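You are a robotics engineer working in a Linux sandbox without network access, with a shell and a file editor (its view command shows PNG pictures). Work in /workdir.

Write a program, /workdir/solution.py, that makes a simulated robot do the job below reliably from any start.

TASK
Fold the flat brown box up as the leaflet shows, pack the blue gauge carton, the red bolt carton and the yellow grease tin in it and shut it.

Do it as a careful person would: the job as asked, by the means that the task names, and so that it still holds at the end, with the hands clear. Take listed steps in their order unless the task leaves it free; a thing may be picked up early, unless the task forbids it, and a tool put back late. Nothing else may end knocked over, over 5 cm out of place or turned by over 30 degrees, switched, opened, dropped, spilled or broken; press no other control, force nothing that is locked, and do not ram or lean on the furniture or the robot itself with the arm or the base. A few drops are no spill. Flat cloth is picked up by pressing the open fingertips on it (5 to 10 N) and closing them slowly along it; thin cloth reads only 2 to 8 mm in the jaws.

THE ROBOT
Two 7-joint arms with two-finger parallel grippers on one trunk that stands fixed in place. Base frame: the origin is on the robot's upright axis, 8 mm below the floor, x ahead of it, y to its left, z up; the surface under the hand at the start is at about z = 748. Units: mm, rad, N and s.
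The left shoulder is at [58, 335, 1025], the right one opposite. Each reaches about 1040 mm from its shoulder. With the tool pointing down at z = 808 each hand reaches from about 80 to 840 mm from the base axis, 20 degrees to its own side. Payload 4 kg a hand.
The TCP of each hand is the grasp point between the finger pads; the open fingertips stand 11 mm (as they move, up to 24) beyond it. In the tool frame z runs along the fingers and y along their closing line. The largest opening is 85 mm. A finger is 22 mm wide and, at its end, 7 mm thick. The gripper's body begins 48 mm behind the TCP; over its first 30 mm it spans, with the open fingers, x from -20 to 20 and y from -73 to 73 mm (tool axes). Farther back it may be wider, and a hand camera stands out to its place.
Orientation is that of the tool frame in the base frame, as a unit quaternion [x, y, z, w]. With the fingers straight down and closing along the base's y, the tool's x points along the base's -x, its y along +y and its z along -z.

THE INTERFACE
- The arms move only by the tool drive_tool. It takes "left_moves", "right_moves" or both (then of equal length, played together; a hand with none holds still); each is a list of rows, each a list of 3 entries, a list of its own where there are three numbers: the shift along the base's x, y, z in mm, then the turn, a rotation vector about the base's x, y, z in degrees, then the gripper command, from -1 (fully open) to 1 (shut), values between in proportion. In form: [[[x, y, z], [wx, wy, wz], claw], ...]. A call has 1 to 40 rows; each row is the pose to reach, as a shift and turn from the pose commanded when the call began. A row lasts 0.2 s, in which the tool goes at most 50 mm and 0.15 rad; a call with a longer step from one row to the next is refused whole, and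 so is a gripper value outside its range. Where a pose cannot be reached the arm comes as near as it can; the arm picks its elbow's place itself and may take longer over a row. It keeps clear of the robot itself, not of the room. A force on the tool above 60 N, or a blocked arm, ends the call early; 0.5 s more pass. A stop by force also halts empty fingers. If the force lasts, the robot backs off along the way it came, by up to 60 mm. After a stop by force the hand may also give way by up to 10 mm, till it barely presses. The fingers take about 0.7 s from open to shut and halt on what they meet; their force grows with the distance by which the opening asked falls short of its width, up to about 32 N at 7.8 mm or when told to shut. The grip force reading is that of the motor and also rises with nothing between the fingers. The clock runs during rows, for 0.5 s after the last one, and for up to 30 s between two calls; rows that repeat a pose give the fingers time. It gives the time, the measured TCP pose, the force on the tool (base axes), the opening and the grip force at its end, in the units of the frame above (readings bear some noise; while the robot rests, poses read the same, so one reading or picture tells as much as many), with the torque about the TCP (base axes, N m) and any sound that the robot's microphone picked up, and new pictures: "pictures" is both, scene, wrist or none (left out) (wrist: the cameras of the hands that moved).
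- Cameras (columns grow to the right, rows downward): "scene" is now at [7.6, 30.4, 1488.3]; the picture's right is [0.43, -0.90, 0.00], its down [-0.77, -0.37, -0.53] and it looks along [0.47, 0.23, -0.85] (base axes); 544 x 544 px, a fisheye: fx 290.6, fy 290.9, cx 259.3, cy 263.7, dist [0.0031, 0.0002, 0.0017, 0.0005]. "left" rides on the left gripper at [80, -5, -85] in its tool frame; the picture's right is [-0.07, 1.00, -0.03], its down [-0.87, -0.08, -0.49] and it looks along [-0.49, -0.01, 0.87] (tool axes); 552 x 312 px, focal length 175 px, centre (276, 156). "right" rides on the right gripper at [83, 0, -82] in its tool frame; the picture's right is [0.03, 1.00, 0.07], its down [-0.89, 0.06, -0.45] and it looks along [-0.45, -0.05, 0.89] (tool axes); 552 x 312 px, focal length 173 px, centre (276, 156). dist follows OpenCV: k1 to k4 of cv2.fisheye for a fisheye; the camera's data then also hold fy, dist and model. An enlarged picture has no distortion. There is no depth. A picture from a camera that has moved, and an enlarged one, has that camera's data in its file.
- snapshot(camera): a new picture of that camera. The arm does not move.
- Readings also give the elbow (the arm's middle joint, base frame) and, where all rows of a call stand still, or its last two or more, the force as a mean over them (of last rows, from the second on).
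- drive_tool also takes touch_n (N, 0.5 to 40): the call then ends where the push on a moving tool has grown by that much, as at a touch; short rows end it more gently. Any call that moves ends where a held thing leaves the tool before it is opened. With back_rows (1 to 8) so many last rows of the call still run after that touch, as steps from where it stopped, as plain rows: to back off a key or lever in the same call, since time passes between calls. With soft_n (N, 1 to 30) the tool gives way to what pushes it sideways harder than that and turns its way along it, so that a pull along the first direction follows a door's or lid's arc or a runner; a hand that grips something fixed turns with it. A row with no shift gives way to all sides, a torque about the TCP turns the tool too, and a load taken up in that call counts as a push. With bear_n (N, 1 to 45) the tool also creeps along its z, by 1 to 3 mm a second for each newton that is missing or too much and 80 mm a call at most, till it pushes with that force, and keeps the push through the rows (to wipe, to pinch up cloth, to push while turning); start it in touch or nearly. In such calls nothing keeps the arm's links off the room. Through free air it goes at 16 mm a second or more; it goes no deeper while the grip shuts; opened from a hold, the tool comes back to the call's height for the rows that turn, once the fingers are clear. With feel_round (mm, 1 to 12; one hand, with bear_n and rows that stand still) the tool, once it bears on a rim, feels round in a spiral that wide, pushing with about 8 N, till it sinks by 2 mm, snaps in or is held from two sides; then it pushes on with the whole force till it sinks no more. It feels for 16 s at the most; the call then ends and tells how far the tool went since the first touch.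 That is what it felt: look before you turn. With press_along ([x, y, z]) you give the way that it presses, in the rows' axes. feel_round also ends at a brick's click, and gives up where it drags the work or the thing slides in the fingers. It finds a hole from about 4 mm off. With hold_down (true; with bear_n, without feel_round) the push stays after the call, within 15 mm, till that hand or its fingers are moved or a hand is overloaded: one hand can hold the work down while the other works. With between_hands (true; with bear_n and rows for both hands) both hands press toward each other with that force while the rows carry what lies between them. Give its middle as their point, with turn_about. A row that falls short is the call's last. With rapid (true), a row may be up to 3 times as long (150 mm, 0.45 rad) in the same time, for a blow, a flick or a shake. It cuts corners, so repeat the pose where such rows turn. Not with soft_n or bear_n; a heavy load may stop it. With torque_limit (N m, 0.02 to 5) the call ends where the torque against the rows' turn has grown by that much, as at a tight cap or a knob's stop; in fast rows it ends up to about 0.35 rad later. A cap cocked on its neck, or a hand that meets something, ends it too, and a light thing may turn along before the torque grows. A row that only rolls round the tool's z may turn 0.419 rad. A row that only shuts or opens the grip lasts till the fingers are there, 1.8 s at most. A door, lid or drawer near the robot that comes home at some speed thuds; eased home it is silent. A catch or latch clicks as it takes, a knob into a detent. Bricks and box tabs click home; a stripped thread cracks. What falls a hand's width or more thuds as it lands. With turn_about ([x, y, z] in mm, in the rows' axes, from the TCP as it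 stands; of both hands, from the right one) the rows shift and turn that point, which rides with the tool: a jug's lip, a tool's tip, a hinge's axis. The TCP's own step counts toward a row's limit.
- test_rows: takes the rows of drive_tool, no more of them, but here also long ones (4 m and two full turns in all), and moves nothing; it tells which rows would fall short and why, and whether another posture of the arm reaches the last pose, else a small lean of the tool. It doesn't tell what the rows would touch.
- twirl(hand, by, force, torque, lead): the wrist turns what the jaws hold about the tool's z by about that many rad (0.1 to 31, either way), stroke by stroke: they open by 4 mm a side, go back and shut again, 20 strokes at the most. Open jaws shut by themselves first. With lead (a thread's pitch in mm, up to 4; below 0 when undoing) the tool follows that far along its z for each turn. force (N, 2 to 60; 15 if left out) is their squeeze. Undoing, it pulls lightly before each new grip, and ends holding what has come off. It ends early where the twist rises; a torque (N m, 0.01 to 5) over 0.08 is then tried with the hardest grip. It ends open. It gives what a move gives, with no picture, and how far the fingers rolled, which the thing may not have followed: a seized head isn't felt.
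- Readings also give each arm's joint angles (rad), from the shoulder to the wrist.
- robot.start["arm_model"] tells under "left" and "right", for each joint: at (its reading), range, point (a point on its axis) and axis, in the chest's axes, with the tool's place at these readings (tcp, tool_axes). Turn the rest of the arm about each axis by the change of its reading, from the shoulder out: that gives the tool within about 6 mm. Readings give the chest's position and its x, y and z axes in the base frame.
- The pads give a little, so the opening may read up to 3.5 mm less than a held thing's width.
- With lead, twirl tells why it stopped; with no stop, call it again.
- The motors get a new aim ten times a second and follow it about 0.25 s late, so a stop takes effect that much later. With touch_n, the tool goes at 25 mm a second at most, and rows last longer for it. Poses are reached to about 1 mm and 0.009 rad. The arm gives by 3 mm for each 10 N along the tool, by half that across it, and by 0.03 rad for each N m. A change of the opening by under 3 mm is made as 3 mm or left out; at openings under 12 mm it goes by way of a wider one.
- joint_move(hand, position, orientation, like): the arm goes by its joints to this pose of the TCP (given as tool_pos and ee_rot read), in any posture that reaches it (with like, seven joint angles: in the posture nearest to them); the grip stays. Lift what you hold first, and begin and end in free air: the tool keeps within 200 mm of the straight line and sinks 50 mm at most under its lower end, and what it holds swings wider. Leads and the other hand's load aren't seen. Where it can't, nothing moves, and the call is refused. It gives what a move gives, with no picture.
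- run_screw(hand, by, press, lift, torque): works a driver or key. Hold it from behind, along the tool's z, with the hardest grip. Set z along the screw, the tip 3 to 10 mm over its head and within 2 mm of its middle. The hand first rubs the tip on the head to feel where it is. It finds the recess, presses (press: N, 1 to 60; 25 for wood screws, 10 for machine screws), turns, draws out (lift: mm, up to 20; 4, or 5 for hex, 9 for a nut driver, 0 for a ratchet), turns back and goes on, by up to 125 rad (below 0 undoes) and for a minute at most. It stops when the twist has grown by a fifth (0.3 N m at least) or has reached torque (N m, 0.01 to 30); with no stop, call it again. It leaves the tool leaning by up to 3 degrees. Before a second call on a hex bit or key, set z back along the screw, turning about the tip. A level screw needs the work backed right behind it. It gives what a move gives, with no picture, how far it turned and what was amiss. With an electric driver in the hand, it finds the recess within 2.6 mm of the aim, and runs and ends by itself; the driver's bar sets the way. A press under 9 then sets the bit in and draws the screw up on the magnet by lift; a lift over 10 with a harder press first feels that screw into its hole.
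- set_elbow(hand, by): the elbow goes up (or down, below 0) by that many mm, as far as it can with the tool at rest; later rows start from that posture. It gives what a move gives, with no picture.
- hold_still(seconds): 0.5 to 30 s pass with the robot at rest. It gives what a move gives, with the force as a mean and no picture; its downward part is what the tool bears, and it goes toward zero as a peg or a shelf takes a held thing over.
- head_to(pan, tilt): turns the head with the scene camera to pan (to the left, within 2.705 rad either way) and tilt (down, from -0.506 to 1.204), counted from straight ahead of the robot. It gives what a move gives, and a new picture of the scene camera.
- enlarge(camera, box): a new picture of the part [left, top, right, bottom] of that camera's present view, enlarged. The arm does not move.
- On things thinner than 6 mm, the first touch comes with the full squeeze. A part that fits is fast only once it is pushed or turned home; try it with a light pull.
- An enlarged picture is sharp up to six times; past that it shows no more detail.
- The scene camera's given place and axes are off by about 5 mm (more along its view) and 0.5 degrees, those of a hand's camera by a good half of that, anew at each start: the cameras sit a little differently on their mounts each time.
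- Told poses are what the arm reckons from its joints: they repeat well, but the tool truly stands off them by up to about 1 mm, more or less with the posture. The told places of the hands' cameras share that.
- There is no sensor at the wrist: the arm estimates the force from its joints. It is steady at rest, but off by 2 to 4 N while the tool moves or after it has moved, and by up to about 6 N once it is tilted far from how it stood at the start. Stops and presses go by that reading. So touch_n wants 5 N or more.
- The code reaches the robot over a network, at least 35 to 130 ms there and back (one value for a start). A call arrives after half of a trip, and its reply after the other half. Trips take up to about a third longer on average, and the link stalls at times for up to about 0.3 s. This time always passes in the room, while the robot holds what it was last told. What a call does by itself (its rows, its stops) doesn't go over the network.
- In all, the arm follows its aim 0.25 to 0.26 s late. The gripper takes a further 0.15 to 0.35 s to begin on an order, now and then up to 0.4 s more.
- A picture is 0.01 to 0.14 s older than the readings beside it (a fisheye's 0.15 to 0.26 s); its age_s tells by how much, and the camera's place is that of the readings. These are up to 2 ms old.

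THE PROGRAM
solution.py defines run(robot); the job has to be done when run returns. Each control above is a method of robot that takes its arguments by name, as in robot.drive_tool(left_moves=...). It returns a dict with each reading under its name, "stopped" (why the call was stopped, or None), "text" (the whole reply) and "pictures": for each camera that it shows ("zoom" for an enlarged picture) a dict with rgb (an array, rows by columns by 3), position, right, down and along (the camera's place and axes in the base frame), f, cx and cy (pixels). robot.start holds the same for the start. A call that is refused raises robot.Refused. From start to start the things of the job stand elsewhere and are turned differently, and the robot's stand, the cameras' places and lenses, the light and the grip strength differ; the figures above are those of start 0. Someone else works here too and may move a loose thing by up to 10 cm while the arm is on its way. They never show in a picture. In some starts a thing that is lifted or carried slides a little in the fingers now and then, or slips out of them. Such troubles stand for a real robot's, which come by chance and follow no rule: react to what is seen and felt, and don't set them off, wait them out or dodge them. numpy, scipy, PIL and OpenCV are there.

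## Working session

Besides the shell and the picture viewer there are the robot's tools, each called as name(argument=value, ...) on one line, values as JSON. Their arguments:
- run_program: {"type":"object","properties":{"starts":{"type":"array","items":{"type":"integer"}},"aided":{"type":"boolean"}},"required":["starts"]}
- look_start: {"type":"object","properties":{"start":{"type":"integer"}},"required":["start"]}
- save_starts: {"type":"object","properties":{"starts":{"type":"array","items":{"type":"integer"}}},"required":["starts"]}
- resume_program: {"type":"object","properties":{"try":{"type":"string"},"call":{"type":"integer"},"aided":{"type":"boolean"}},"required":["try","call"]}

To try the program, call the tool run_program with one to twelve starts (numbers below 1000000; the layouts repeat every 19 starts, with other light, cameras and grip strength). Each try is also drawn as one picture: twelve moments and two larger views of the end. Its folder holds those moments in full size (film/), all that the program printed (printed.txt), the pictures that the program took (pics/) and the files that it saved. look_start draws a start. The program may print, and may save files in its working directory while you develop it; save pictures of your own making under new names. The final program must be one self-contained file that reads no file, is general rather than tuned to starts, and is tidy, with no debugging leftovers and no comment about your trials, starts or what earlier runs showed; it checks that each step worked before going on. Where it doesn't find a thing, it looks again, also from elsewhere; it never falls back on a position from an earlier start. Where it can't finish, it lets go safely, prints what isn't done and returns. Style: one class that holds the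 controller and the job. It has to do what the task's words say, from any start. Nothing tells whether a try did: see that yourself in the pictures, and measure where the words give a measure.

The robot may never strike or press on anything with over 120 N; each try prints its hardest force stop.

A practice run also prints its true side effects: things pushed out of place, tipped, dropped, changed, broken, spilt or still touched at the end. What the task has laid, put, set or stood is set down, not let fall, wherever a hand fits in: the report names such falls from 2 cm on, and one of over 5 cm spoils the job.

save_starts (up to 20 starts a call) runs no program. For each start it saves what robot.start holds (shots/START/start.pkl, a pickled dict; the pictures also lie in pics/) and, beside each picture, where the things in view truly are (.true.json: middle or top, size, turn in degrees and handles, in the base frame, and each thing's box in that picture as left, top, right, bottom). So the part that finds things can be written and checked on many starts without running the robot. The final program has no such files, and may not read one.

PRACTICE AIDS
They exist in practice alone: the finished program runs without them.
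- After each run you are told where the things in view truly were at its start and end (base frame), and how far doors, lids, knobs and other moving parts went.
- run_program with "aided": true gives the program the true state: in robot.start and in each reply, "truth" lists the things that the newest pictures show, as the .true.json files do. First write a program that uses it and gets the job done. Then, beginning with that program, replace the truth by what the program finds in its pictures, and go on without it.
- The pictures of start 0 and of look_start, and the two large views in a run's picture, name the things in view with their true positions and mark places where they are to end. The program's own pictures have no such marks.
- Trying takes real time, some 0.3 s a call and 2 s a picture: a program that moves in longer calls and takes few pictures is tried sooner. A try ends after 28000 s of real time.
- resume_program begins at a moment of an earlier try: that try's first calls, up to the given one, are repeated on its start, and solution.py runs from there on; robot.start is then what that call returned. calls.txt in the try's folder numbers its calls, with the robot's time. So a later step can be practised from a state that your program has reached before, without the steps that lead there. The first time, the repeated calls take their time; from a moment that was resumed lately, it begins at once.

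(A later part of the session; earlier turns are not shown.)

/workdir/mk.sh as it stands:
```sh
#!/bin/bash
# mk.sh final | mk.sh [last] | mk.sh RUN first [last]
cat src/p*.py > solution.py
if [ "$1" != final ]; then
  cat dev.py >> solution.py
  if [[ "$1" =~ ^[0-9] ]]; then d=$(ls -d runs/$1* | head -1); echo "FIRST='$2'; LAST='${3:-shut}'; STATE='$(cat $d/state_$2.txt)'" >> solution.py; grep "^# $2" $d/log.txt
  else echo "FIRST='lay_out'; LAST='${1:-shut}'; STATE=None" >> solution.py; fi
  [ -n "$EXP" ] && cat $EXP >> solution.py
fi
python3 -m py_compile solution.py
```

```bash
cd /workdir && ./mk.sh final && cp solution.py final_v2.py && wc -l solution.py && grep -nE "open\(|pickle|truth" solution.py; ls; ls shots | head -30
```

```text
1191 solution.py
__pycache__
after.txt
before.txt
dev.py
dry.py
e1.py
e2.py
e3.py
e4.py
e5.py
e6.py
ed.py
exp1.py
exp2.py
final_v1.py
final_v2.py
kin.py
last.sh
lay.py
lg.sh
lib.py
mk.sh
old
pics
runs
shots
sm.py
solution.py
src
st1.py
st2.py
st3.py
start0
t1.py
t10.py
t11.py
t12.py
t13.py
t2.py
t3.py
t4.py
t5.py
t6.py
t7.py
t8.pkl
t8.py
t9.py
tools.py
v.png
vt.py
w.sh
x.py
0
1
10
11
12
13
14
15
16
17
18
19
2
20
21
22
23
24
25
26
27
28
29
3
30
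31
32
33
34
35
```

run_program(starts=[100,101,102,103,104,105,106,107,108,109])

```text
start 100: the program ran to its end; ended at 956 s after 380 calls; force stops 0; side effects: none; picture: runs/077_start100/film.png
truly, at the start (base frame, mm): flat brown box middle [443.0, 21.0, 737.0], turned -5.0 degrees; blue gauge carton middle [602.0, 150.0, 745.0], turned 166.0 degrees; flat brown box inside top [443.0, 22.0, 738.0], turned -5.0 degrees; red bolt carton middle [627.0, 244.0, 746.0], turned -40.0 degrees; yellow grease tin middle [667.0, -22.0, 746.0], turned 161.0 degrees; flat brown box lid flap middle [466.0, 290.0, 737.0], turned to 0.0 degrees (shut 90.0, open 0.0); flat brown box right front ear middle [540.0, -85.0, 737.0], turned to -0.0 degrees (shut 90.0, open 0.0); flat brown box right lid wing middle [553.0, 200.0, 737.0], turned to 0.0 degrees (shut 90.0, open 0.0); flat brown box inner wall middle [431.0, -128.0, 737.0], turned to 0.0 degrees (shut 90.0, open 0.0); flat brown box wall top middle [433.0, -101.0, 737.0], turned to -0.0 degrees (shut 90.0, open 0.0); flat brown box lid middle [459.0, 205.0, 737.0], turned to -0.0 degrees (shut 90.0, open 0.0); flat brown box front wall middle [435.0, -74.0, 737.0], turned to -0.0 degrees (shut 90.0, open 0.0); flat brown box right side middle [548.0, 12.0, 737.0], turned to -0.0 degrees (shut 90.0, open 0.0); flat brown box right back ear middle [556.0, 106.0, 737.0], turned to 0.0 degrees (shut 90.0, open 0.0); flat brown box left lid wing middle [364.0, 216.0, 737.0], turned to 0.0 degrees (shut 90.0, open 0.0); flat brown box back wall middle [451.0, 116.0, 737.0], turned to -0.0 degrees (shut 90.0, open 0.0)
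truly, at the end (base frame, mm): flat brown box middle [460.0, -23.0, 737.0], turned 6.0 degrees; flat brown box inside top [459.0, -21.0, 738.0], turned 6.0 degrees; red bolt carton middle [491.0, 8.0, 749.0], turned 6.0 degrees; lantern handle middle [655.0, -464.0, 882.0], turned -68.0 degrees; yellow towel middle [347.0, 560.0, 760.0], its own corners [[368.0, 573.0, 738.0], [407.0, 633.0, 752.0], [390.0, 629.0, 794.0], [333.0, 406.0, 744.0]], 23% lying open; lantern hood middle [655.0, -464.0, 837.0], turned -68.0 degrees; orange lantern middle [633.0, -473.0, 809.0], turned -68.0 degrees; flat brown box wall top middle [467.0, -91.0, 784.0], turned to 82.0 degrees (shut 90.0, open 0.0); flat brown box front wall middle [468.0, -94.0, 761.0], turned to 89.4 degrees (shut 90.0, open 0.0); red tray middle [659.0, -299.0, 750.0], turned -84.0 degrees; flat brown box inner wall middle [467.0, -87.0, 762.0], turned to 97.0 degrees (shut 90.0, open 0.0); flat brown box lid flap middle [466.0, -83.0, 762.0], turned to 85.9 degrees (shut 90.0, open 0.0); flat brown box back wall middle [452.0, 49.0, 761.0], turned to 87.4 degrees (shut 90.0, open 0.0); flat brown box left back ear middle [397.0, 39.0, 761.0], turned to 89.4 degrees (shut 90.0, open 0.0); flat brown box right back ear middle [507.0, 51.0, 761.0], turned to 89.4 degrees (shut 90.0, open 0.0); flat brown box left side middle [378.0, -32.0, 761.0], turned to 89.4 degrees (shut 90.0, open 0.0)
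truly, parts that move: flat brown box lid flap turns from 90 (shut) to 0 (open) degrees: 0 at the start, -2.3 to 95.6 on the way, 85.9 at the end; flat brown box right front ear turns from 90 (shut) to 0 (open) degrees: -0 at the start, -7.4 to 140 on the way, 89.6 at the end; flat brown box right lid wing turns from 90 (shut) to 0 (open) degrees: 0 at the start, 0 to 161.8 on the way, 96.3 at the end; flat brown box inner wall turns from 90 (shut) to 0 (open) degrees: 0 at the start, 0 to 108.5 on the way, 97 at the end; flat brown box wall top turns from 90 (shut) to 0 (open) degrees: -0 at the start, -0 to 97.6 on the way, 82 at the end; flat brown box lid turns from 90 (shut) to 0 (open) degrees: -0 at the start, -0.3 to 93.8 on the way, 93.8 at the end; flat brown box front wall turns from 90 (shut) to 0 (open) degrees: -0 at the start, -0 to 89.9 on the way, 89.4 at the end; flat brown box right side turns from 90 (shut) to 0 (open) degrees: -0 at the start, -0 to 138.1 on the way, 89.4 at the end
The box is folded, packed and shut.

start 101: the program ran to its end; ended at 961 s after 380 calls; force stops 0; side effects: none; picture: runs/077_start101/film.png
truly, at the start (base frame, mm): flat brown box middle [506.0, 34.0, 749.0], turned -4.0 degrees; blue gauge carton middle [639.0, -211.0, 757.0], turned -26.0 degrees; flat brown box inside top [506.0, 36.0, 750.0], turned -4.0 degrees; red bolt carton middle [703.0, 180.0, 757.0], turned 89.0 degrees; yellow grease tin middle [685.0, -47.0, 758.0], turned 107.0 degrees; flat brown box lid middle [518.0, 219.0, 749.0], turned to 0.0 degrees (shut 90.0, open 0.0); flat brown box back wall middle [512.0, 130.0, 749.0], turned to -0.0 degrees (shut 90.0, open 0.0); flat brown box left lid wing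 middle [424.0, 229.0, 749.0], turned to 0.0 degrees (shut 90.0, open 0.0); flat brown box right lid wing middle [613.0, 216.0, 749.0], turned to 0.0 degrees (shut 90.0, open 0.0); flat brown box lid flap middle [524.0, 305.0, 749.0], turned to 0.0 degrees (shut 90.0, open 0.0); flat brown box left back ear middle [407.0, 136.0, 749.0], turned to 0.0 degrees (shut 90.0, open 0.0); flat brown box right back ear middle [617.0, 122.0, 749.0], turned to 0.0 degrees (shut 90.0, open 0.0); steel knurled nut middle [499.0, -515.0, 885.0], turned -103.0 degrees; flat brown box inner wall middle [496.0, -114.0, 749.0], turned to 0.0 degrees (shut 90.0, open 0.0); flat brown box left side middle [401.0, 42.0, 749.0], turned to -0.0 degrees (shut 90.0, open 0.0); flat brown box wall top middle [497.0, -87.0, 749.0], turned to 0.0 degrees (shut 90.0, open 0.0)
truly, at the end (base frame, mm): flat brown box middle [505.0, -27.0, 749.0], turned -1.0 degrees; flat brown box inside top [505.0, -25.0, 750.0], turned -1.0 degrees; red bolt carton middle [539.0, 0.0, 760.0], turned 177.0 degrees; steel knurled nut middle [499.0, -515.0, 885.0], turned -103.0 degrees; lantern handle middle [489.0, -557.0, 894.0], turned -103.0 degrees; lantern hood middle [489.0, -557.0, 849.0], turned -103.0 degrees; steel knurled nut middle [479.0, -599.0, 885.0], turned -103.0 degrees; yellow towel middle [537.0, 481.0, 772.0], its own corners [[562.0, 487.0, 750.0], [616.0, 535.0, 765.0], [599.0, 534.0, 810.0], [480.0, 336.0, 756.0]], 23% lying open; orange lantern middle [467.0, -552.0, 821.0], turned -103.0 degrees; red tray middle [558.0, -392.0, 763.0], turned -124.0 degrees; flat brown box wall top middle [504.0, -95.0, 796.0], turned to 82.7 degrees (shut 90.0, open 0.0); flat brown box front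 wall middle [504.0, -98.0, 772.0], turned to 89.4 degrees (shut 90.0, open 0.0); flat brown box inner wall middle [504.0, -91.0, 773.0], turned to 96.3 degrees (shut 90.0, open 0.0); flat brown box lid flap middle [504.0, -87.0, 775.0], turned to 86.2 degrees (shut 90.0, open 0.0); flat brown box left back ear middle [452.0, 43.0, 772.0], turned to 89.4 degrees (shut 90.0, open 0.0); flat brown box back wall middle [507.0, 46.0, 772.0], turned to 87.4 degrees (shut 90.0, open 0.0)
truly, parts that move: flat brown box lid turns from 90 (shut) to 0 (open) degrees: 0 at the start, -0.4 to 93.4 on the way, 93.4 at the end; flat brown box back wall turns from 90 (shut) to 0 (open) degrees: -0 at the start, -0.5 to 90.5 on the way, 87.4 at the end; flat brown box left lid wing turns from 90 (shut) to 0 (open) degrees: 0 at the start, 0 to 158.6 on the way, 94.4 at the end; flat brown box right lid wing turns from 90 (shut) to 0 (open) degrees: 0 at the start, 0 to 157.7 on the way, 93.5 at the end; flat brown box lid flap turns from 90 (shut) to 0 (open) degrees: 0 at the start, -3.2 to 98.1 on the way, 86.2 at the end; flat brown box left back ear turns from 90 (shut) to 0 (open) degrees: 0 at the start, -6.9 to 144.6 on the way, 89.4 at the end; flat brown box right back ear turns from 90 (shut) to 0 (open) degrees: 0 at the start, -5.3 to 138.1 on the way, 89.4 at the end; flat brown box inner wall turns from 90 (shut) to 0 (open) degrees: 0 at the start, 0 to 109.2 on the way, 96.3 at the end
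The box is folded, packed and shut.

start 102: the program ran to its end; ended at 967 s after 378 calls; force stops 0; side effects: none; picture: runs/077_start102/film.png
truly, at the start (base frame, mm): flat brown box middle [470.0, -140.0, 736.0], turned 18.0 degrees; blue gauge carton middle [660.0, 12.0, 744.0], turned 5.0 degrees; flat brown box inside top [469.0, -138.0, 737.0], turned 18.0 degrees; red bolt carton middle [670.0, -109.0, 743.0], turned 99.0 degrees; yellow grease tin middle [635.0, 140.0, 745.0], turned -152.0 degrees; flat brown box inner wall middle [514.0, -282.0, 736.0], turned to 0.0 degrees (shut 90.0, open 0.0); flat brown box wall top middle [506.0, -257.0, 736.0], turned to -0.0 degrees (shut 90.0, open 0.0); flat brown box left front ear middle [399.0, -265.0, 736.0], turned to -0.0 degrees (shut 90.0, open 0.0); flat brown box front wall middle [498.0, -231.0, 736.0], turned to -0.0 degrees (shut 90.0, open 0.0); flat brown box lid flap middle [388.0, 118.0, 736.0], turned to 0.0 degrees (shut 90.0, open 0.0); flat brown box right lid wing middle [503.0, 68.0, 736.0], turned to 0.0 degrees (shut 90.0, open 0.0); flat brown box lid middle [414.0, 37.0, 736.0], turned to -0.0 degrees (shut 90.0, open 0.0); flat brown box left side middle [369.0, -172.0, 736.0], turned to -0.0 degrees (shut 90.0, open 0.0); steel knurled nut middle [576.0, -565.0, 872.0], turned -16.0 degrees; flat brown box right front ear middle [599.0, -201.0, 736.0], turned to -0.0 degrees (shut 90.0, open 0.0); flat brown box back wall middle [441.0, -49.0, 736.0], turned to -0.0 degrees (shut 90.0, open 0.0)
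truly, at the end (base frame, mm): flat brown box middle [437.0, -59.0, 736.0], turned -4.0 degrees; blue gauge carton middle [405.0, -43.0, 747.0], turned -94.0 degrees; flat brown box inside top [437.0, -57.0, 737.0], turned -4.0 degrees; red bolt carton middle [471.0, -36.0, 746.0], turned -4.0 degrees; yellow grease tin middle [466.0, -86.0, 748.0], turned 129.0 degrees; yellow towel middle [353.0, 482.0, 759.0], its own corners [[375.0, 494.0, 737.0], [414.0, 553.0, 751.0], [397.0, 550.0, 793.0], [337.0, 327.0, 742.0]], 23% lying open; flat brown box wall top middle [433.0, -127.0, 783.0], turned to 80.1 degrees (shut 90.0, open 0.0); flat brown box front wall middle [433.0, -131.0, 759.0], turned to 89.5 degrees (shut 90.0, open 0.0); flat brown box inner wall middle [433.0, -124.0, 761.0], turned to 98.9 degrees (shut 90.0, open 0.0); flat brown box lid flap middle [433.0, -119.0, 765.0], turned to 88.6 degrees (shut 90.0, open 0.0); lantern hood middle [617.0, -577.0, 836.0], turned -16.0 degrees; red tray middle [644.0, -400.0, 749.0], turned -94.0 degrees; orange lantern middle [611.0, -599.0, 808.0], turned -16.0 degrees; flat brown box lid middle [438.0, -53.0, 783.0], turned to 91.1 degrees (shut 90.0, open 0.0); flat brown box left lid wing middle [362.0, -51.0, 766.0], turned to 93.1 degrees (shut 90.0, open 0.0); flat brown box left side middle [356.0, -54.0, 759.0], turned to 89.1 degrees (shut 90.0, open 0.0)
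truly, parts that move: flat brown box inner wall turns from 90 (shut) to 0 (open) degrees: 0 at the start, 0 to 109.2 on the way, 98.9 at the end; flat brown box wall top turns from 90 (shut) to 0 (open) degrees: -0 at the start, -0 to 94.1 on the way, 80.1 at the end; flat brown box left front ear turns from 90 (shut) to 0 (open) degrees: -0 at the start, -7.8 to 149.4 on the way, 89.6 at the end; flat brown box front wall turns from 90 (shut) to 0 (open) degrees: -0 at the start, -0 to 89.9 on the way, 89.5 at the end; flat brown box lid flap turns from 90 (shut) to 0 (open) degrees: 0 at the start, -2.6 to 104.7 on the way, 88.6 at the end; flat brown box right lid wing turns from 90 (shut) to 0 (open) degrees: 0 at the start, 0 to 155.9 on the way, 92.1 at the end; flat brown box lid turns from 90 (shut) to 0 (open) degrees: -0 at the start, -0 to 91.1 on the way, 91.1 at the end; flat brown box left side turns from 90 (shut) to 0 (open) degrees: -0 at the start, -0 to 138.2 on the way, 89.1 at the end
The box is folded, packed and shut.

start 103: the program ran to its end; ended at 1076 s after 423 calls; force stops 0; side effects: none; picture: runs/077_start103/film.png
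truly, at the start (base frame, mm): flat brown box middle [612.0, 5.0, 747.0], turned 21.0 degrees; blue gauge carton middle [840.0, -63.0, 756.0], turned -73.0 degrees; flat brown box inside top [611.0, 7.0, 749.0], turned 21.0 degrees; red bolt carton middle [765.0, 169.0, 755.0], turned 171.0 degrees; yellow grease tin middle [817.0, -165.0, 756.0], turned -171.0 degrees; flat brown box lid middle [545.0, 178.0, 747.0], turned to -0.0 degrees (shut 90.0, open 0.0); flat brown box lid flap middle [515.0, 258.0, 747.0], turned to 0.0 degrees (shut 90.0, open 0.0); flat brown box left lid wing middle [456.0, 147.0, 747.0], turned to 0.0 degrees (shut 90.0, open 0.0); flat brown box back wall middle [578.0, 94.0, 747.0], turned to -0.0 degrees (shut 90.0, open 0.0); flat brown box right lid wing middle [633.0, 215.0, 747.0], turned to 0.0 degrees (shut 90.0, open 0.0); flat brown box left back ear middle [480.0, 56.0, 747.0], turned to 0.0 degrees (shut 90.0, open 0.0); flat brown box right back ear middle [676.0, 132.0, 747.0], turned to 0.0 degrees (shut 90.0, open 0.0); flat brown box left front ear middle [549.0, -123.0, 747.0], turned to -0.0 degrees (shut 90.0, open 0.0); steel knurled nut middle [548.0, -476.0, 884.0], turned -84.0 degrees; flat brown box left side middle [514.0, -32.0, 747.0], turned to 0.0 degrees (shut 90.0, open 0.0); flat brown box right side middle [710.0, 43.0, 747.0], turned to -0.0 degrees (shut 90.0, open 0.0)
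truly, at the end (base frame, mm): flat brown box middle [607.0, 24.0, 747.0], turned 3.0 degrees; blue gauge carton middle [573.0, 36.0, 759.0], turned 91.0 degrees; red bolt carton middle [639.0, 50.0, 758.0], turned -178.0 degrees; lantern handle middle [553.0, -519.0, 893.0], turned -84.0 degrees; lantern hood middle [553.0, -519.0, 847.0], turned -84.0 degrees; orange lantern middle [530.0, -522.0, 819.0], turned -84.0 degrees; red tray middle [685.0, -327.0, 760.0], turned -148.0 degrees; corroded battery middle [580.0, -663.0, 799.0], turned -132.0 degrees; flat brown box back wall middle [604.0, 97.0, 771.0], turned to 87.3 degrees (shut 90.0, open 0.0); flat brown box left lid wing middle [531.0, 25.0, 777.0], turned to 93.8 degrees (shut 90.0, open 0.0); flat brown box left side middle [525.0, 20.0, 771.0], turned to 89.1 degrees (shut 90.0, open 0.0); flat brown box wall top middle [610.0, -45.0, 795.0], turned to 80.2 degrees (shut 90.0, open 0.0); flat brown box right back ear middle [659.0, 95.0, 771.0], turned to 89.6 degrees (shut 90.0, open 0.0); flat brown box front wall middle [610.0, -48.0, 771.0], turned to 89.5 degrees (shut 90.0, open 0.0); flat brown box lid middle [606.0, 31.0, 795.0], turned to 92.4 degrees (shut 90.0, open 0.0); yellow towel middle [738.0, 549.0, 770.0], its own corners [[763.0, 553.0, 749.0], [821.0, 594.0, 763.0], [805.0, 597.0, 804.0], [668.0, 411.0, 754.0]], 23% lying open
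truly, parts that move: flat brown box lid turns from 90 (shut) to 0 (open) degrees: -0 at the start, -0 to 92.4 on the way, 92.4 at the end; flat brown box lid flap turns from 90 (shut) to 0 (open) degrees: 0 at the start, -3.1 to 99.5 on the way, 87.1 at the end; flat brown box left lid wing turns from 90 (shut) to 0 (open) degrees: 0 at the start, 0 to 158.3 on the way, 93.8 at the end; flat brown box back wall turns from 90 (shut) to 0 (open) degrees: -0 at the start, -0.7 to 90.5 on the way, 87.3 at the end; flat brown box right lid wing turns from 90 (shut) to 0 (open) degrees: 0 at the start, 0 to 157.7 on the way, 93.5 at the end; flat brown box left back ear turns from 90 (shut) to 0 (open) degrees: 0 at the start, -9.9 to 142.2 on the way, 89.6 at the end; flat brown box right back ear turns from 90 (shut) to 0 (open) degrees: 0 at the start, -7.5 to 141 on the way, 89.6 at the end; flat brown box left front ear turns from 90 (shut) to 0 (open) degrees: -0 at the start, -9.9 to 148.5 on the way, 89.6 at the end
The box is folded, packed and shut.

start 104: the program ran to its end; ended at 997 s after 379 calls; force stops 0; side effects: none; picture: runs/077_start104/film.png
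truly, at the start (base frame, mm): flat brown box middle [459.0, -85.0, 733.0], turned 58.0 degrees; blue gauge carton middle [725.0, -19.0, 741.0], turned -154.0 degrees; flat brown box inside top [458.0, -84.0, 735.0], turned 58.0 degrees; red bolt carton middle [752.0, -132.0, 741.0], turned -134.0 degrees; yellow grease tin middle [589.0, 121.0, 741.0], turned -52.0 degrees; flat brown box left front ear middle [486.0, -226.0, 733.0], turned to -0.0 degrees (shut 90.0, open 0.0); flat brown box right back ear middle [435.0, 54.0, 733.0], turned to 0.0 degrees (shut 90.0, open 0.0); flat brown box right lid wing middle [350.0, 95.0, 733.0], turned to 0.0 degrees (shut 90.0, open 0.0); flat brown box inner wall middle [585.0, -164.0, 733.0], turned to -0.0 degrees (shut 90.0, open 0.0); flat brown box wall top middle [563.0, -150.0, 733.0], turned to -0.0 degrees (shut 90.0, open 0.0); steel knurled nut middle [642.0, -562.0, 869.0], turned -35.0 degrees; flat brown box front wall middle [540.0, -136.0, 733.0], turned to -0.0 degrees (shut 90.0, open 0.0); flat brown box left side middle [404.0, -174.0, 733.0], turned to 0.0 degrees (shut 90.0, open 0.0); flat brown box right side middle [515.0, 4.0, 733.0], turned to -0.0 degrees (shut 90.0, open 0.0); red tray middle [687.0, -404.0, 746.0], turned -123.0 degrees; flat brown box back wall middle [379.0, -34.0, 733.0], turned to -0.0 degrees (shut 90.0, open 0.0)
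truly, at the end (base frame, mm): flat brown box middle [467.0, -126.0, 733.0], turned 15.0 degrees; blue gauge carton middle [431.0, -117.0, 744.0], turned 103.0 degrees; flat brown box inside top [466.0, -124.0, 735.0], turned 15.0 degrees; red bolt carton middle [492.0, -91.0, 744.0], turned -165.0 degrees; yellow grease tin middle [503.0, -140.0, 744.0], turned -98.0 degrees; yellow towel middle [409.0, 422.0, 756.0], its own corners [[431.0, 434.0, 734.0], [471.0, 494.0, 749.0], [454.0, 490.0, 790.0], [393.0, 267.0, 740.0]], 23% lying open; flat brown box wall top middle [484.0, -192.0, 781.0], turned to 82.9 degrees (shut 90.0, open 0.0); flat brown box front wall middle [485.0, -195.0, 757.0], turned to 89.4 degrees (shut 90.0, open 0.0); flat brown box lid flap middle [482.0, -184.0, 762.0], turned to 87.1 degrees (shut 90.0, open 0.0); flat brown box inner wall middle [483.0, -188.0, 758.0], turned to 96.1 degrees (shut 90.0, open 0.0); flat brown box left lid wing middle [392.0, -141.0, 763.0], turned to 93.7 degrees (shut 90.0, open 0.0); flat brown box left side middle [388.0, -146.0, 757.0], turned to 89.1 degrees (shut 90.0, open 0.0); flat brown box lid middle [465.0, -119.0, 780.0], turned to 92.4 degrees (shut 90.0, open 0.0); flat brown box left back ear middle [396.0, -74.0, 757.0], turned to 89.4 degrees (shut 90.0, open 0.0); flat brown box right lid wing middle [539.0, -103.0, 763.0], turned to 93.3 degrees (shut 90.0, open 0.0); flat brown box right side middle [546.0, -105.0, 757.0], turned to 89.1 degrees (shut 90.0, open 0.0)
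truly, parts that move: flat brown box left front ear turns from 90 (shut) to 0 (open) degrees: -0 at the start, -8 to 149.9 on the way, 89.6 at the end; flat brown box right back ear turns from 90 (shut) to 0 (open) degrees: 0 at the start, -8 to 139.1 on the way, 89.4 at the end; flat brown box right lid wing turns from 90 (shut) to 0 (open) degrees: 0 at the start, 0 to 157.5 on the way, 93.3 at the end; flat brown box inner wall turns from 90 (shut) to 0 (open) degrees: -0 at the start, -0 to 106.9 on the way, 96.1 at the end; flat brown box wall top turns from 90 (shut) to 0 (open) degrees: -0 at the start, -0 to 96.9 on the way, 82.9 at the end; flat brown box front wall turns from 90 (shut) to 0 (open) degrees: -0 at the start, -0 to 90.2 on the way, 89.4 at the end; flat brown box left side turns from 90 (shut) to 0 (open) degrees: 0 at the start, 0 to 138.3 on the way, 89.1 at the end; flat brown box right side turns from 90 (shut) to 0 (open) degrees: -0 at the start, -0 to 138.3 on the way, 89.1 at the end
The box is folded, packed and shut.

start 105: the program ran to its end; ended at 1049 s after 392 calls; force stops 0; side effects: kit box hangs over the edge; picture: runs/077_start105/film.png
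truly, at the start (base frame, mm): flat brown box middle [495.0, -21.0, 732.0], turned 20.0 degrees; blue gauge carton middle [734.0, 43.0, 740.0], turned -145.0 degrees; flat brown box inside top [495.0, -19.0, 734.0], turned 20.0 degrees; red bolt carton middle [710.0, 134.0, 741.0], turned -64.0 degrees; yellow grease tin middle [642.0, 334.0, 740.0], turned 26.0 degrees; flat brown box left side middle [396.0, -56.0, 732.0], turned to 0.0 degrees (shut 90.0, open 0.0); flat brown box left front ear middle [429.0, -148.0, 732.0], turned to -0.0 degrees (shut 90.0, open 0.0); flat brown box front wall middle [527.0, -111.0, 732.0], turned to -0.0 degrees (shut 90.0, open 0.0); flat brown box right lid wing middle [521.0, 188.0, 732.0], turned to 0.0 degrees (shut 90.0, open 0.0); flat brown box wall top middle [537.0, -136.0, 732.0], turned to -0.0 degrees (shut 90.0, open 0.0); flat brown box lid flap middle [404.0, 234.0, 732.0], turned to 0.0 degrees (shut 90.0, open 0.0); flat brown box inner wall middle [545.0, -161.0, 732.0], turned to 0.0 degrees (shut 90.0, open 0.0); flat brown box left back ear middle [365.0, 33.0, 732.0], turned to 0.0 degrees (shut 90.0, open 0.0); flat brown box back wall middle [463.0, 69.0, 732.0], turned to -0.0 degrees (shut 90.0, open 0.0); flat brown box lid middle [433.0, 153.0, 732.0], turned to 0.0 degrees (shut 90.0, open 0.0); flat brown box right side middle [594.0, 14.0, 732.0], turned to -0.0 degrees (shut 90.0, open 0.0)
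truly, at the end (base frame, mm): flat brown box middle [401.0, -73.0, 732.0], turned -24.0 degrees; blue gauge carton middle [378.0, -45.0, 743.0], turned 66.0 degrees; flat brown box inside top [401.0, -71.0, 734.0], turned -24.0 degrees; red bolt carton middle [445.0, -62.0, 744.0], turned -24.0 degrees; yellow grease tin middle [419.0, -112.0, 743.0], turned -89.0 degrees; flat brown box lid flap middle [479.0, 104.0, 883.0], turned to 45.5 degrees (shut 90.0, open 0.0); flat brown box wall top middle [373.0, -135.0, 780.0], turned to 82.1 degrees (shut 90.0, open 0.0); yellow towel middle [413.0, 586.0, 755.0], its own corners [[435.0, 598.0, 733.0], [475.0, 657.0, 748.0], [458.0, 654.0, 789.0], [396.0, 432.0, 739.0]], 23% lying open; lantern handle middle [689.0, -432.0, 878.0], turned -55.0 degrees; flat brown box front wall middle [371.0, -138.0, 756.0], turned to 89.4 degrees (shut 90.0, open 0.0); red tray middle [589.0, -268.0, 746.0], turned -143.0 degrees; flat brown box left lid wing middle [388.0, 85.0, 828.0], turned to 93.7 degrees (shut 90.0, open 0.0); flat brown box inner wall middle [374.0, -132.0, 757.0], turned to 97.0 degrees (shut 90.0, open 0.0); lantern hood middle [689.0, -432.0, 832.0], turned -55.0 degrees; flat brown box left front ear middle [325.0, -114.0, 756.0], turned to 89.6 degrees (shut 90.0, open 0.0); flat brown box right side middle [476.0, -106.0, 756.0], turned to 88.8 degrees (shut 90.0, open 0.0)
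truly, parts that move: flat brown box left side turns from 90 (shut) to 0 (open) degrees: 0 at the start, 0 to 138.8 on the way, 88.8 at the end; flat brown box left front ear turns from 90 (shut) to 0 (open) degrees: -0 at the start, -9 to 147.7 on the way, 89.6 at the end; flat brown box front wall turns from 90 (shut) to 0 (open) degrees: -0 at the start, -0 to 90.1 on the way, 89.4 at the end; flat brown box right lid wing turns from 90 (shut) to 0 (open) degrees: 0 at the start, 0 to 160.7 on the way, 96.2 at the end; flat brown box wall top turns from 90 (shut) to 0 (open) degrees: -0 at the start, -0 to 82.2 on the way, 82.1 at the end; flat brown box lid flap turns from 90 (shut) to 0 (open) degrees: 0 at the start, -3.5 to 93.8 on the way, 45.5 at the end; flat brown box inner wall turns from 90 (shut) to 0 (open) degrees: 0 at the start, 0 to 112.7 on the way, 97 at the end; flat brown box left back ear turns from 90 (shut) to 0 (open) degrees: 0 at the start, -9 to 143.9 on the way, 85.2 at the end
bring it over the tray: not yet done
shut the lid: the right hand did not get to its place
shut the lid: the right hand did not get to its place
shut the lid: the right hand did not get to its place
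shut the lid: the right hand did not get to its place
shut the lid: the right hand did not get to its place
Gave up: could not shut the lid. Not done: shut the lid.

start 106: the program ran to its end; ended at 978 s after 381 calls; force stops 0; side effects: none; picture: runs/077_start106/film.png
truly, at the start (base frame, mm): flat brown box middle [426.0, -10.0, 738.0], turned 38.0 degrees; blue gauge carton middle [577.0, 170.0, 747.0], turned -146.0 degrees; flat brown box inside top [425.0, -9.0, 740.0], turned 38.0 degrees; red bolt carton middle [661.0, 3.0, 747.0], turned -50.0 degrees; yellow grease tin middle [600.0, -130.0, 748.0], turned 173.0 degrees; flat brown box right back ear middle [451.0, 129.0, 738.0], turned to 0.0 degrees (shut 90.0, open 0.0); flat brown box right lid wing middle [386.0, 197.0, 738.0], turned to 0.0 degrees (shut 90.0, open 0.0); flat brown box right side middle [509.0, 54.0, 738.0], turned to -0.0 degrees (shut 90.0, open 0.0); flat brown box back wall middle [368.0, 65.0, 738.0], turned to -0.0 degrees (shut 90.0, open 0.0); steel knurled nut middle [520.0, -477.0, 875.0], turned -22.0 degrees; flat brown box lid middle [313.0, 136.0, 738.0], turned to -0.0 degrees (shut 90.0, open 0.0); red tray middle [565.0, -314.0, 753.0], turned -122.0 degrees; flat brown box inner wall middle [517.0, -128.0, 738.0], turned to 0.0 degrees (shut 90.0, open 0.0); lantern handle middle [559.0, -493.0, 884.0], turned -22.0 degrees; flat brown box wall top middle [501.0, -107.0, 738.0], turned to -0.0 degrees (shut 90.0, open 0.0); flat brown box left front ear middle [403.0, -152.0, 738.0], turned to -0.0 degrees (shut 90.0, open 0.0)
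truly, at the end (base frame, mm): flat brown box middle [421.0, -26.0, 738.0], turned 4.0 degrees; blue gauge carton middle [387.0, -14.0, 750.0], turned 94.0 degrees; flat brown box inside top [421.0, -24.0, 740.0], turned 4.0 degrees; red bolt carton middle [453.0, 2.0, 750.0], turned 4.0 degrees; yellow grease tin middle [453.0, -48.0, 751.0], turned 81.0 degrees; steel knurled nut middle [520.0, -477.0, 875.0], turned -22.0 degrees; lantern handle middle [559.0, -493.0, 884.0], turned -22.0 degrees; lantern hood middle [559.0, -493.0, 838.0], turned -22.0 degrees; yellow towel middle [329.0, 522.0, 761.0], its own corners [[352.0, 534.0, 740.0], [395.0, 591.0, 754.0], [378.0, 588.0, 796.0], [305.0, 369.0, 745.0]], 23% lying open; orange lantern middle [551.0, -515.0, 810.0], turned -22.0 degrees; red tray middle [565.0, -314.0, 753.0], turned -122.0 degrees; flat brown box wall top middle [426.0, -94.0, 786.0], turned to 82.7 degrees (shut 90.0, open 0.0); flat brown box front wall middle [427.0, -97.0, 762.0], turned to 89.4 degrees (shut 90.0, open 0.0); flat brown box inner wall middle [426.0, -90.0, 763.0], turned to 96.3 degrees (shut 90.0, open 0.0); flat brown box lid flap middle [426.0, -86.0, 765.0], turned to 86.3 degrees (shut 90.0, open 0.0); flat brown box back wall middle [415.0, 47.0, 762.0], turned to 87.4 degrees (shut 90.0, open 0.0)
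truly, parts that move: flat brown box right back ear turns from 90 (shut) to 0 (open) degrees: 0 at the start, -8.6 to 140.8 on the way, 89.5 at the end; flat brown box right lid wing turns from 90 (shut) to 0 (open) degrees: 0 at the start, 0 to 156.6 on the way, 93.1 at the end; flat brown box right side turns from 90 (shut) to 0 (open) degrees: -0 at the start, -0 to 138.6 on the way, 89.3 at the end; flat brown box back wall turns from 90 (shut) to 0 (open) degrees: -0 at the start, -0.8 to 90.5 on the way, 87.4 at the end; flat brown box lid turns from 90 (shut) to 0 (open) degrees: -0 at the start, -0.4 to 93.4 on the way, 93.4 at the end; flat brown box inner wall turns from 90 (shut) to 0 (open) degrees: 0 at the start, 0 to 109.9 on the way, 96.3 at the end; flat brown box wall top turns from 90 (shut) to 0 (open) degrees: -0 at the start, -0 to 97.6 on the way, 82.7 at the end; flat brown box left front ear turns from 90 (shut) to 0 (open) degrees: -0 at the start, -10.7 to 149.1 on the way, 89.6 at the end
measure the blank: not yet done
The box is folded, packed and shut.

start 107: the program ran to its end; ended at 977 s after 376 calls; force stops 0; side effects: none; picture: runs/077_start107/film.png
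truly, at the start (base frame, mm): flat brown box middle [574.0, 53.0, 751.0], turned 10.0 degrees; blue gauge carton middle [617.0, -181.0, 760.0], turned 149.0 degrees; flat brown box inside top [574.0, 55.0, 752.0], turned 10.0 degrees; red bolt carton middle [721.0, 139.0, 759.0], turned 22.0 degrees; yellow grease tin middle [725.0, -75.0, 760.0], turned 170.0 degrees; steel knurled nut middle [554.0, -473.0, 887.0], turned -115.0 degrees; flat brown box left front ear middle [488.0, -61.0, 751.0], turned to -0.0 degrees (shut 90.0, open 0.0); flat brown box inner wall middle [600.0, -94.0, 751.0], turned to 0.0 degrees (shut 90.0, open 0.0); red tray middle [637.0, -333.0, 765.0], turned -114.0 degrees; lantern handle middle [536.0, -512.0, 896.0], turned -115.0 degrees; flat brown box wall top middle [595.0, -67.0, 751.0], turned to -0.0 degrees (shut 90.0, open 0.0); flat brown box left back ear middle [454.0, 128.0, 751.0], turned to 0.0 degrees (shut 90.0, open 0.0); lantern hood middle [536.0, -512.0, 851.0], turned -115.0 degrees; flat brown box front wall middle [591.0, -41.0, 751.0], turned to -0.0 degrees (shut 90.0, open 0.0); flat brown box left lid wing middle [448.0, 222.0, 751.0], turned to 0.0 degrees (shut 90.0, open 0.0); flat brown box left side middle [471.0, 35.0, 751.0], turned to -0.0 degrees (shut 90.0, open 0.0)
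truly, at the end (base frame, mm): flat brown box middle [585.0, 37.0, 751.0], turned 7.0 degrees; red bolt carton middle [616.0, 66.0, 762.0], turned 7.0 degrees; yellow grease tin middle [620.0, 17.0, 763.0], turned 87.0 degrees; lantern handle middle [536.0, -512.0, 896.0], turned -115.0 degrees; lantern hood middle [536.0, -512.0, 851.0], turned -115.0 degrees; steel knurled nut middle [518.0, -551.0, 887.0], turned -115.0 degrees; orange lantern middle [515.0, -502.0, 823.0], turned -115.0 degrees; red tray middle [637.0, -333.0, 765.0], turned -114.0 degrees; yellow towel middle [543.0, 583.0, 774.0], its own corners [[567.0, 591.0, 752.0], [617.0, 642.0, 766.0], [600.0, 642.0, 808.0], [497.0, 435.0, 758.0]], 23% lying open; flat brown box back wall middle [576.0, 109.0, 775.0], turned to 87.3 degrees (shut 90.0, open 0.0); flat brown box right back ear middle [631.0, 112.0, 775.0], turned to 89.4 degrees (shut 90.0, open 0.0); corroded battery middle [573.0, -685.0, 802.0], turned -140.0 degrees; flat brown box left lid wing middle [509.0, 32.0, 780.0], turned to 93.3 degrees (shut 90.0, open 0.0); flat brown box left side middle [504.0, 27.0, 775.0], turned to 89.2 degrees (shut 90.0, open 0.0); flat brown box lid middle [584.0, 44.0, 798.0], turned to 92.9 degrees (shut 90.0, open 0.0); flat brown box wall top middle [593.0, -31.0, 799.0], turned to 80.4 degrees (shut 90.0, open 0.0)
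truly, parts that move: flat brown box left front ear turns from 90 (shut) to 0 (open) degrees: -0 at the start, -6.7 to 147.3 on the way, 89.6 at the end; flat brown box inner wall turns from 90 (shut) to 0 (open) degrees: 0 at the start, 0 to 109.8 on the way, 98.6 at the end; flat brown box wall top turns from 90 (shut) to 0 (open) degrees: -0 at the start, -0 to 97.4 on the way, 80.4 at the end; flat brown box left back ear turns from 90 (shut) to 0 (open) degrees: 0 at the start, -6.7 to 142.4 on the way, 89.4 at the end; flat brown box front wall turns from 90 (shut) to 0 (open) degrees: -0 at the start, -0 to 90 on the way, 89.5 at the end; flat brown box left lid wing turns from 90 (shut) to 0 (open) degrees: 0 at the start, 0 to 156.7 on the way, 93.3 at the end; flat brown box left side turns from 90 (shut) to 0 (open) degrees: -0 at the start, -0 to 137.7 on the way, 89.2 at the end; flat brown box lid flap turns from 90 (shut) to 0 (open) degrees: 0 at the start, -2.7 to 97.1 on the way, 86.7 at the end
The box is folded, packed and shut.

start 108: the program ran to its end; ended at 1151 s after 449 calls; force stops 0; side effects: none; picture: runs/077_start108/film.png
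truly, at the start (base frame, mm): flat brown box middle [634.0, 48.0, 745.0], turned 2.0 degrees; blue gauge carton middle [805.0, 53.0, 753.0], turned 90.0 degrees; flat brown box inside top [634.0, 50.0, 746.0], turned 2.0 degrees; red bolt carton middle [684.0, -208.0, 753.0], turned -9.0 degrees; yellow grease tin middle [840.0, 213.0, 753.0], turned 11.0 degrees; flat brown box left lid wing middle [532.0, 232.0, 745.0], turned to 0.0 degrees (shut 90.0, open 0.0); flat brown box left back ear middle [525.0, 138.0, 745.0], turned to 0.0 degrees (shut 90.0, open 0.0); flat brown box left front ear middle [533.0, -54.0, 745.0], turned to -0.0 degrees (shut 90.0, open 0.0); flat brown box lid middle [626.0, 233.0, 745.0], turned to -0.0 degrees (shut 90.0, open 0.0); flat brown box lid flap middle [623.0, 319.0, 745.0], turned to 0.0 degrees (shut 90.0, open 0.0); flat brown box back wall middle [630.0, 143.0, 745.0], turned to -0.0 degrees (shut 90.0, open 0.0); flat brown box left side middle [529.0, 44.0, 745.0], turned to -0.0 degrees (shut 90.0, open 0.0); flat brown box inner wall middle [641.0, -100.0, 745.0], turned to 0.0 degrees (shut 90.0, open 0.0); flat brown box wall top middle [639.0, -74.0, 745.0], turned to -0.0 degrees (shut 90.0, open 0.0); red tray middle [556.0, -294.0, 759.0], turned -54.0 degrees; flat brown box front wall middle [638.0, -47.0, 745.0], turned to -0.0 degrees (shut 90.0, open 0.0)
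truly, at the end (base frame, mm): flat brown box middle [568.0, 37.0, 745.0], turned -13.0 degrees; flat brown box inside top [569.0, 38.0, 746.0], turned -13.0 degrees; yellow grease tin middle [591.0, 8.0, 756.0], turned -93.0 degrees; lantern handle middle [522.0, -535.0, 890.0], turned -128.0 degrees; steel knurled nut middle [495.0, -569.0, 881.0], turned -128.0 degrees; lantern hood middle [522.0, -535.0, 845.0], turned -128.0 degrees; orange lantern middle [504.0, -521.0, 817.0], turned -128.0 degrees; red tray middle [556.0, -294.0, 759.0], turned -54.0 degrees; corroded battery middle [402.0, -668.0, 796.0], turned -161.0 degrees; flat brown box back wall middle [585.0, 108.0, 768.0], turned to 87.4 degrees (shut 90.0, open 0.0); flat brown box left lid wing middle [495.0, 58.0, 772.0], turned to 91.4 degrees (shut 90.0, open 0.0); flat brown box left side middle [489.0, 55.0, 768.0], turned to 89.5 degrees (shut 90.0, open 0.0); yellow towel middle [670.0, 564.0, 768.0], its own corners [[695.0, 567.0, 746.0], [754.0, 607.0, 760.0], [737.0, 610.0, 802.0], [597.0, 427.0, 752.0]], 23% lying open; flat brown box lid middle [570.0, 44.0, 789.0], turned to 94.4 degrees (shut 90.0, open 0.0); flat brown box wall top middle [553.0, -30.0, 792.0], turned to 84.0 degrees (shut 90.0, open 0.0); flat brown box right back ear middle [637.0, 91.0, 768.0], turned to 89.5 degrees (shut 90.0, open 0.0)
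truly, parts that move: flat brown box left lid wing turns from 90 (shut) to 0 (open) degrees: 0 at the start, 0 to 153.7 on the way, 91.4 at the end; flat brown box left back ear turns from 90 (shut) to 0 (open) degrees: 0 at the start, -12.4 to 147.5 on the way, 89.5 at the end; flat brown box left front ear turns from 90 (shut) to 0 (open) degrees: -0 at the start, -12.4 to 150.4 on the way, 89.6 at the end; flat brown box lid turns from 90 (shut) to 0 (open) degrees: -0 at the start, -0 to 94.4 on the way, 94.4 at the end; flat brown box lid flap turns from 90 (shut) to 0 (open) degrees: 0 at the start, -5.9 to 95.1 on the way, 85.2 at the end; flat brown box back wall turns from 90 (shut) to 0 (open) degrees: -0 at the start, -0.3 to 90.5 on the way, 87.4 at the end; flat brown box left side turns from 90 (shut) to 0 (open) degrees: -0 at the start, -0 to 140.4 on the way, 89.5 at the end; flat brown box inner wall turns from 90 (shut) to 0 (open) degrees: 0 at the start, 0 to 109.2 on the way, 95.1 at the end
fold the near wing: not yet done
The box is folded, packed and shut.

start 109: the program ran to its end; ended at 993 s after 389 calls; force stops 0; side effects: none; picture: runs/077_start109/film.png
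truly, at the start (base frame, mm): flat brown box middle [543.0, 37.0, 739.0], turned 10.0 degrees; blue gauge carton middle [806.0, 73.0, 747.0], turned -6.0 degrees; flat brown box inside top [542.0, 39.0, 741.0], turned 10.0 degrees; red bolt carton middle [583.0, -221.0, 746.0], turned 129.0 degrees; yellow grease tin middle [819.0, 156.0, 748.0], turned 174.0 degrees; flat brown box lid flap middle [495.0, 304.0, 739.0], turned to 0.0 degrees (shut 90.0, open 0.0); flat brown box right lid wing middle [603.0, 239.0, 739.0], turned to 0.0 degrees (shut 90.0, open 0.0); flat brown box lid middle [510.0, 220.0, 739.0], turned to 0.0 degrees (shut 90.0, open 0.0); flat brown box inner wall middle [569.0, -109.0, 739.0], turned to 0.0 degrees (shut 90.0, open 0.0); flat brown box wall top middle [564.0, -83.0, 739.0], turned to 0.0 degrees (shut 90.0, open 0.0); flat brown box left front ear middle [457.0, -77.0, 739.0], turned to -0.0 degrees (shut 90.0, open 0.0); flat brown box left lid wing middle [416.0, 206.0, 739.0], turned to 0.0 degrees (shut 90.0, open 0.0); yellow towel middle [613.0, 499.0, 762.0], its own corners [[638.0, 503.0, 740.0], [696.0, 545.0, 755.0], [679.0, 548.0, 796.0], [545.0, 360.0, 746.0]], 23% lying open; flat brown box front wall middle [560.0, -56.0, 739.0], turned to -0.0 degrees (shut 90.0, open 0.0); flat brown box back wall middle [526.0, 131.0, 739.0], turned to 0.0 degrees (shut 90.0, open 0.0); flat brown box right back ear middle [629.0, 149.0, 739.0], turned to 0.0 degrees (shut 90.0, open 0.0)
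truly, at the end (base frame, mm): flat brown box middle [536.0, 18.0, 739.0], turned -6.0 degrees; yellow grease tin middle [565.0, -10.0, 751.0], turned 94.0 degrees; steel knurled nut middle [502.0, -565.0, 875.0], turned -52.0 degrees; red tray middle [501.0, -351.0, 753.0], turned -146.0 degrees; lantern handle middle [529.0, -599.0, 885.0], turned -52.0 degrees; lantern hood middle [529.0, -599.0, 839.0], turned -52.0 degrees; yellow towel middle [613.0, 499.0, 762.0], its own corners [[638.0, 503.0, 740.0], [696.0, 547.0, 755.0], [679.0, 548.0, 798.0], [545.0, 360.0, 747.0]], 23% lying open; orange lantern middle [511.0, -613.0, 811.0], turned -52.0 degrees; flat brown box back wall middle [543.0, 90.0, 763.0], turned to 87.4 degrees (shut 90.0, open 0.0); flat brown box wall top middle [529.0, -50.0, 787.0], turned to 80.6 degrees (shut 90.0, open 0.0); flat brown box left front ear middle [477.0, -45.0, 763.0], turned to 89.6 degrees (shut 90.0, open 0.0); flat brown box front wall middle [529.0, -53.0, 763.0], turned to 89.5 degrees (shut 90.0, open 0.0); flat brown box left lid wing middle [461.0, 30.0, 768.0], turned to 93.8 degrees (shut 90.0, open 0.0); flat brown box left side middle [455.0, 26.0, 763.0], turned to 89.2 degrees (shut 90.0, open 0.0); flat brown box inner wall middle [529.0, -46.0, 764.0], turned to 98.4 degrees (shut 90.0, open 0.0); flat brown box lid flap middle [530.0, -42.0, 767.0], turned to 86.9 degrees (shut 90.0, open 0.0)
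truly, parts that move: flat brown box lid flap turns from 90 (shut) to 0 (open) degrees: 0 at the start, -4.2 to 104.7 on the way, 86.9 at the end; flat brown box right lid wing turns from 90 (shut) to 0 (open) degrees: 0 at the start, 0 to 159 on the way, 94.1 at the end; flat brown box lid turns from 90 (shut) to 0 (open) degrees: 0 at the start, 0 to 92.7 on the way, 92.7 at the end; flat brown box inner wall turns from 90 (shut) to 0 (open) degrees: 0 at the start, 0 to 105.4 on the way, 98.4 at the end; flat brown box wall top turns from 90 (shut) to 0 (open) degrees: 0 at the start, 0 to 97.6 on the way, 80.6 at the end; flat brown box left front ear turns from 90 (shut) to 0 (open) degrees: -0 at the start, -11.1 to 147.9 on the way, 89.6 at the end; flat brown box left lid wing turns from 90 (shut) to 0 (open) degrees: 0 at the start, 0 to 158.5 on the way, 93.8 at the end; flat brown box front wall turns from 90 (shut) to 0 (open) degrees: -0 at the start, -0 to 89.8 on the way, 89.5 at the end
measure the blank: not yet done
measure the blank: not yet done
The box is folded, packed and shut.
```

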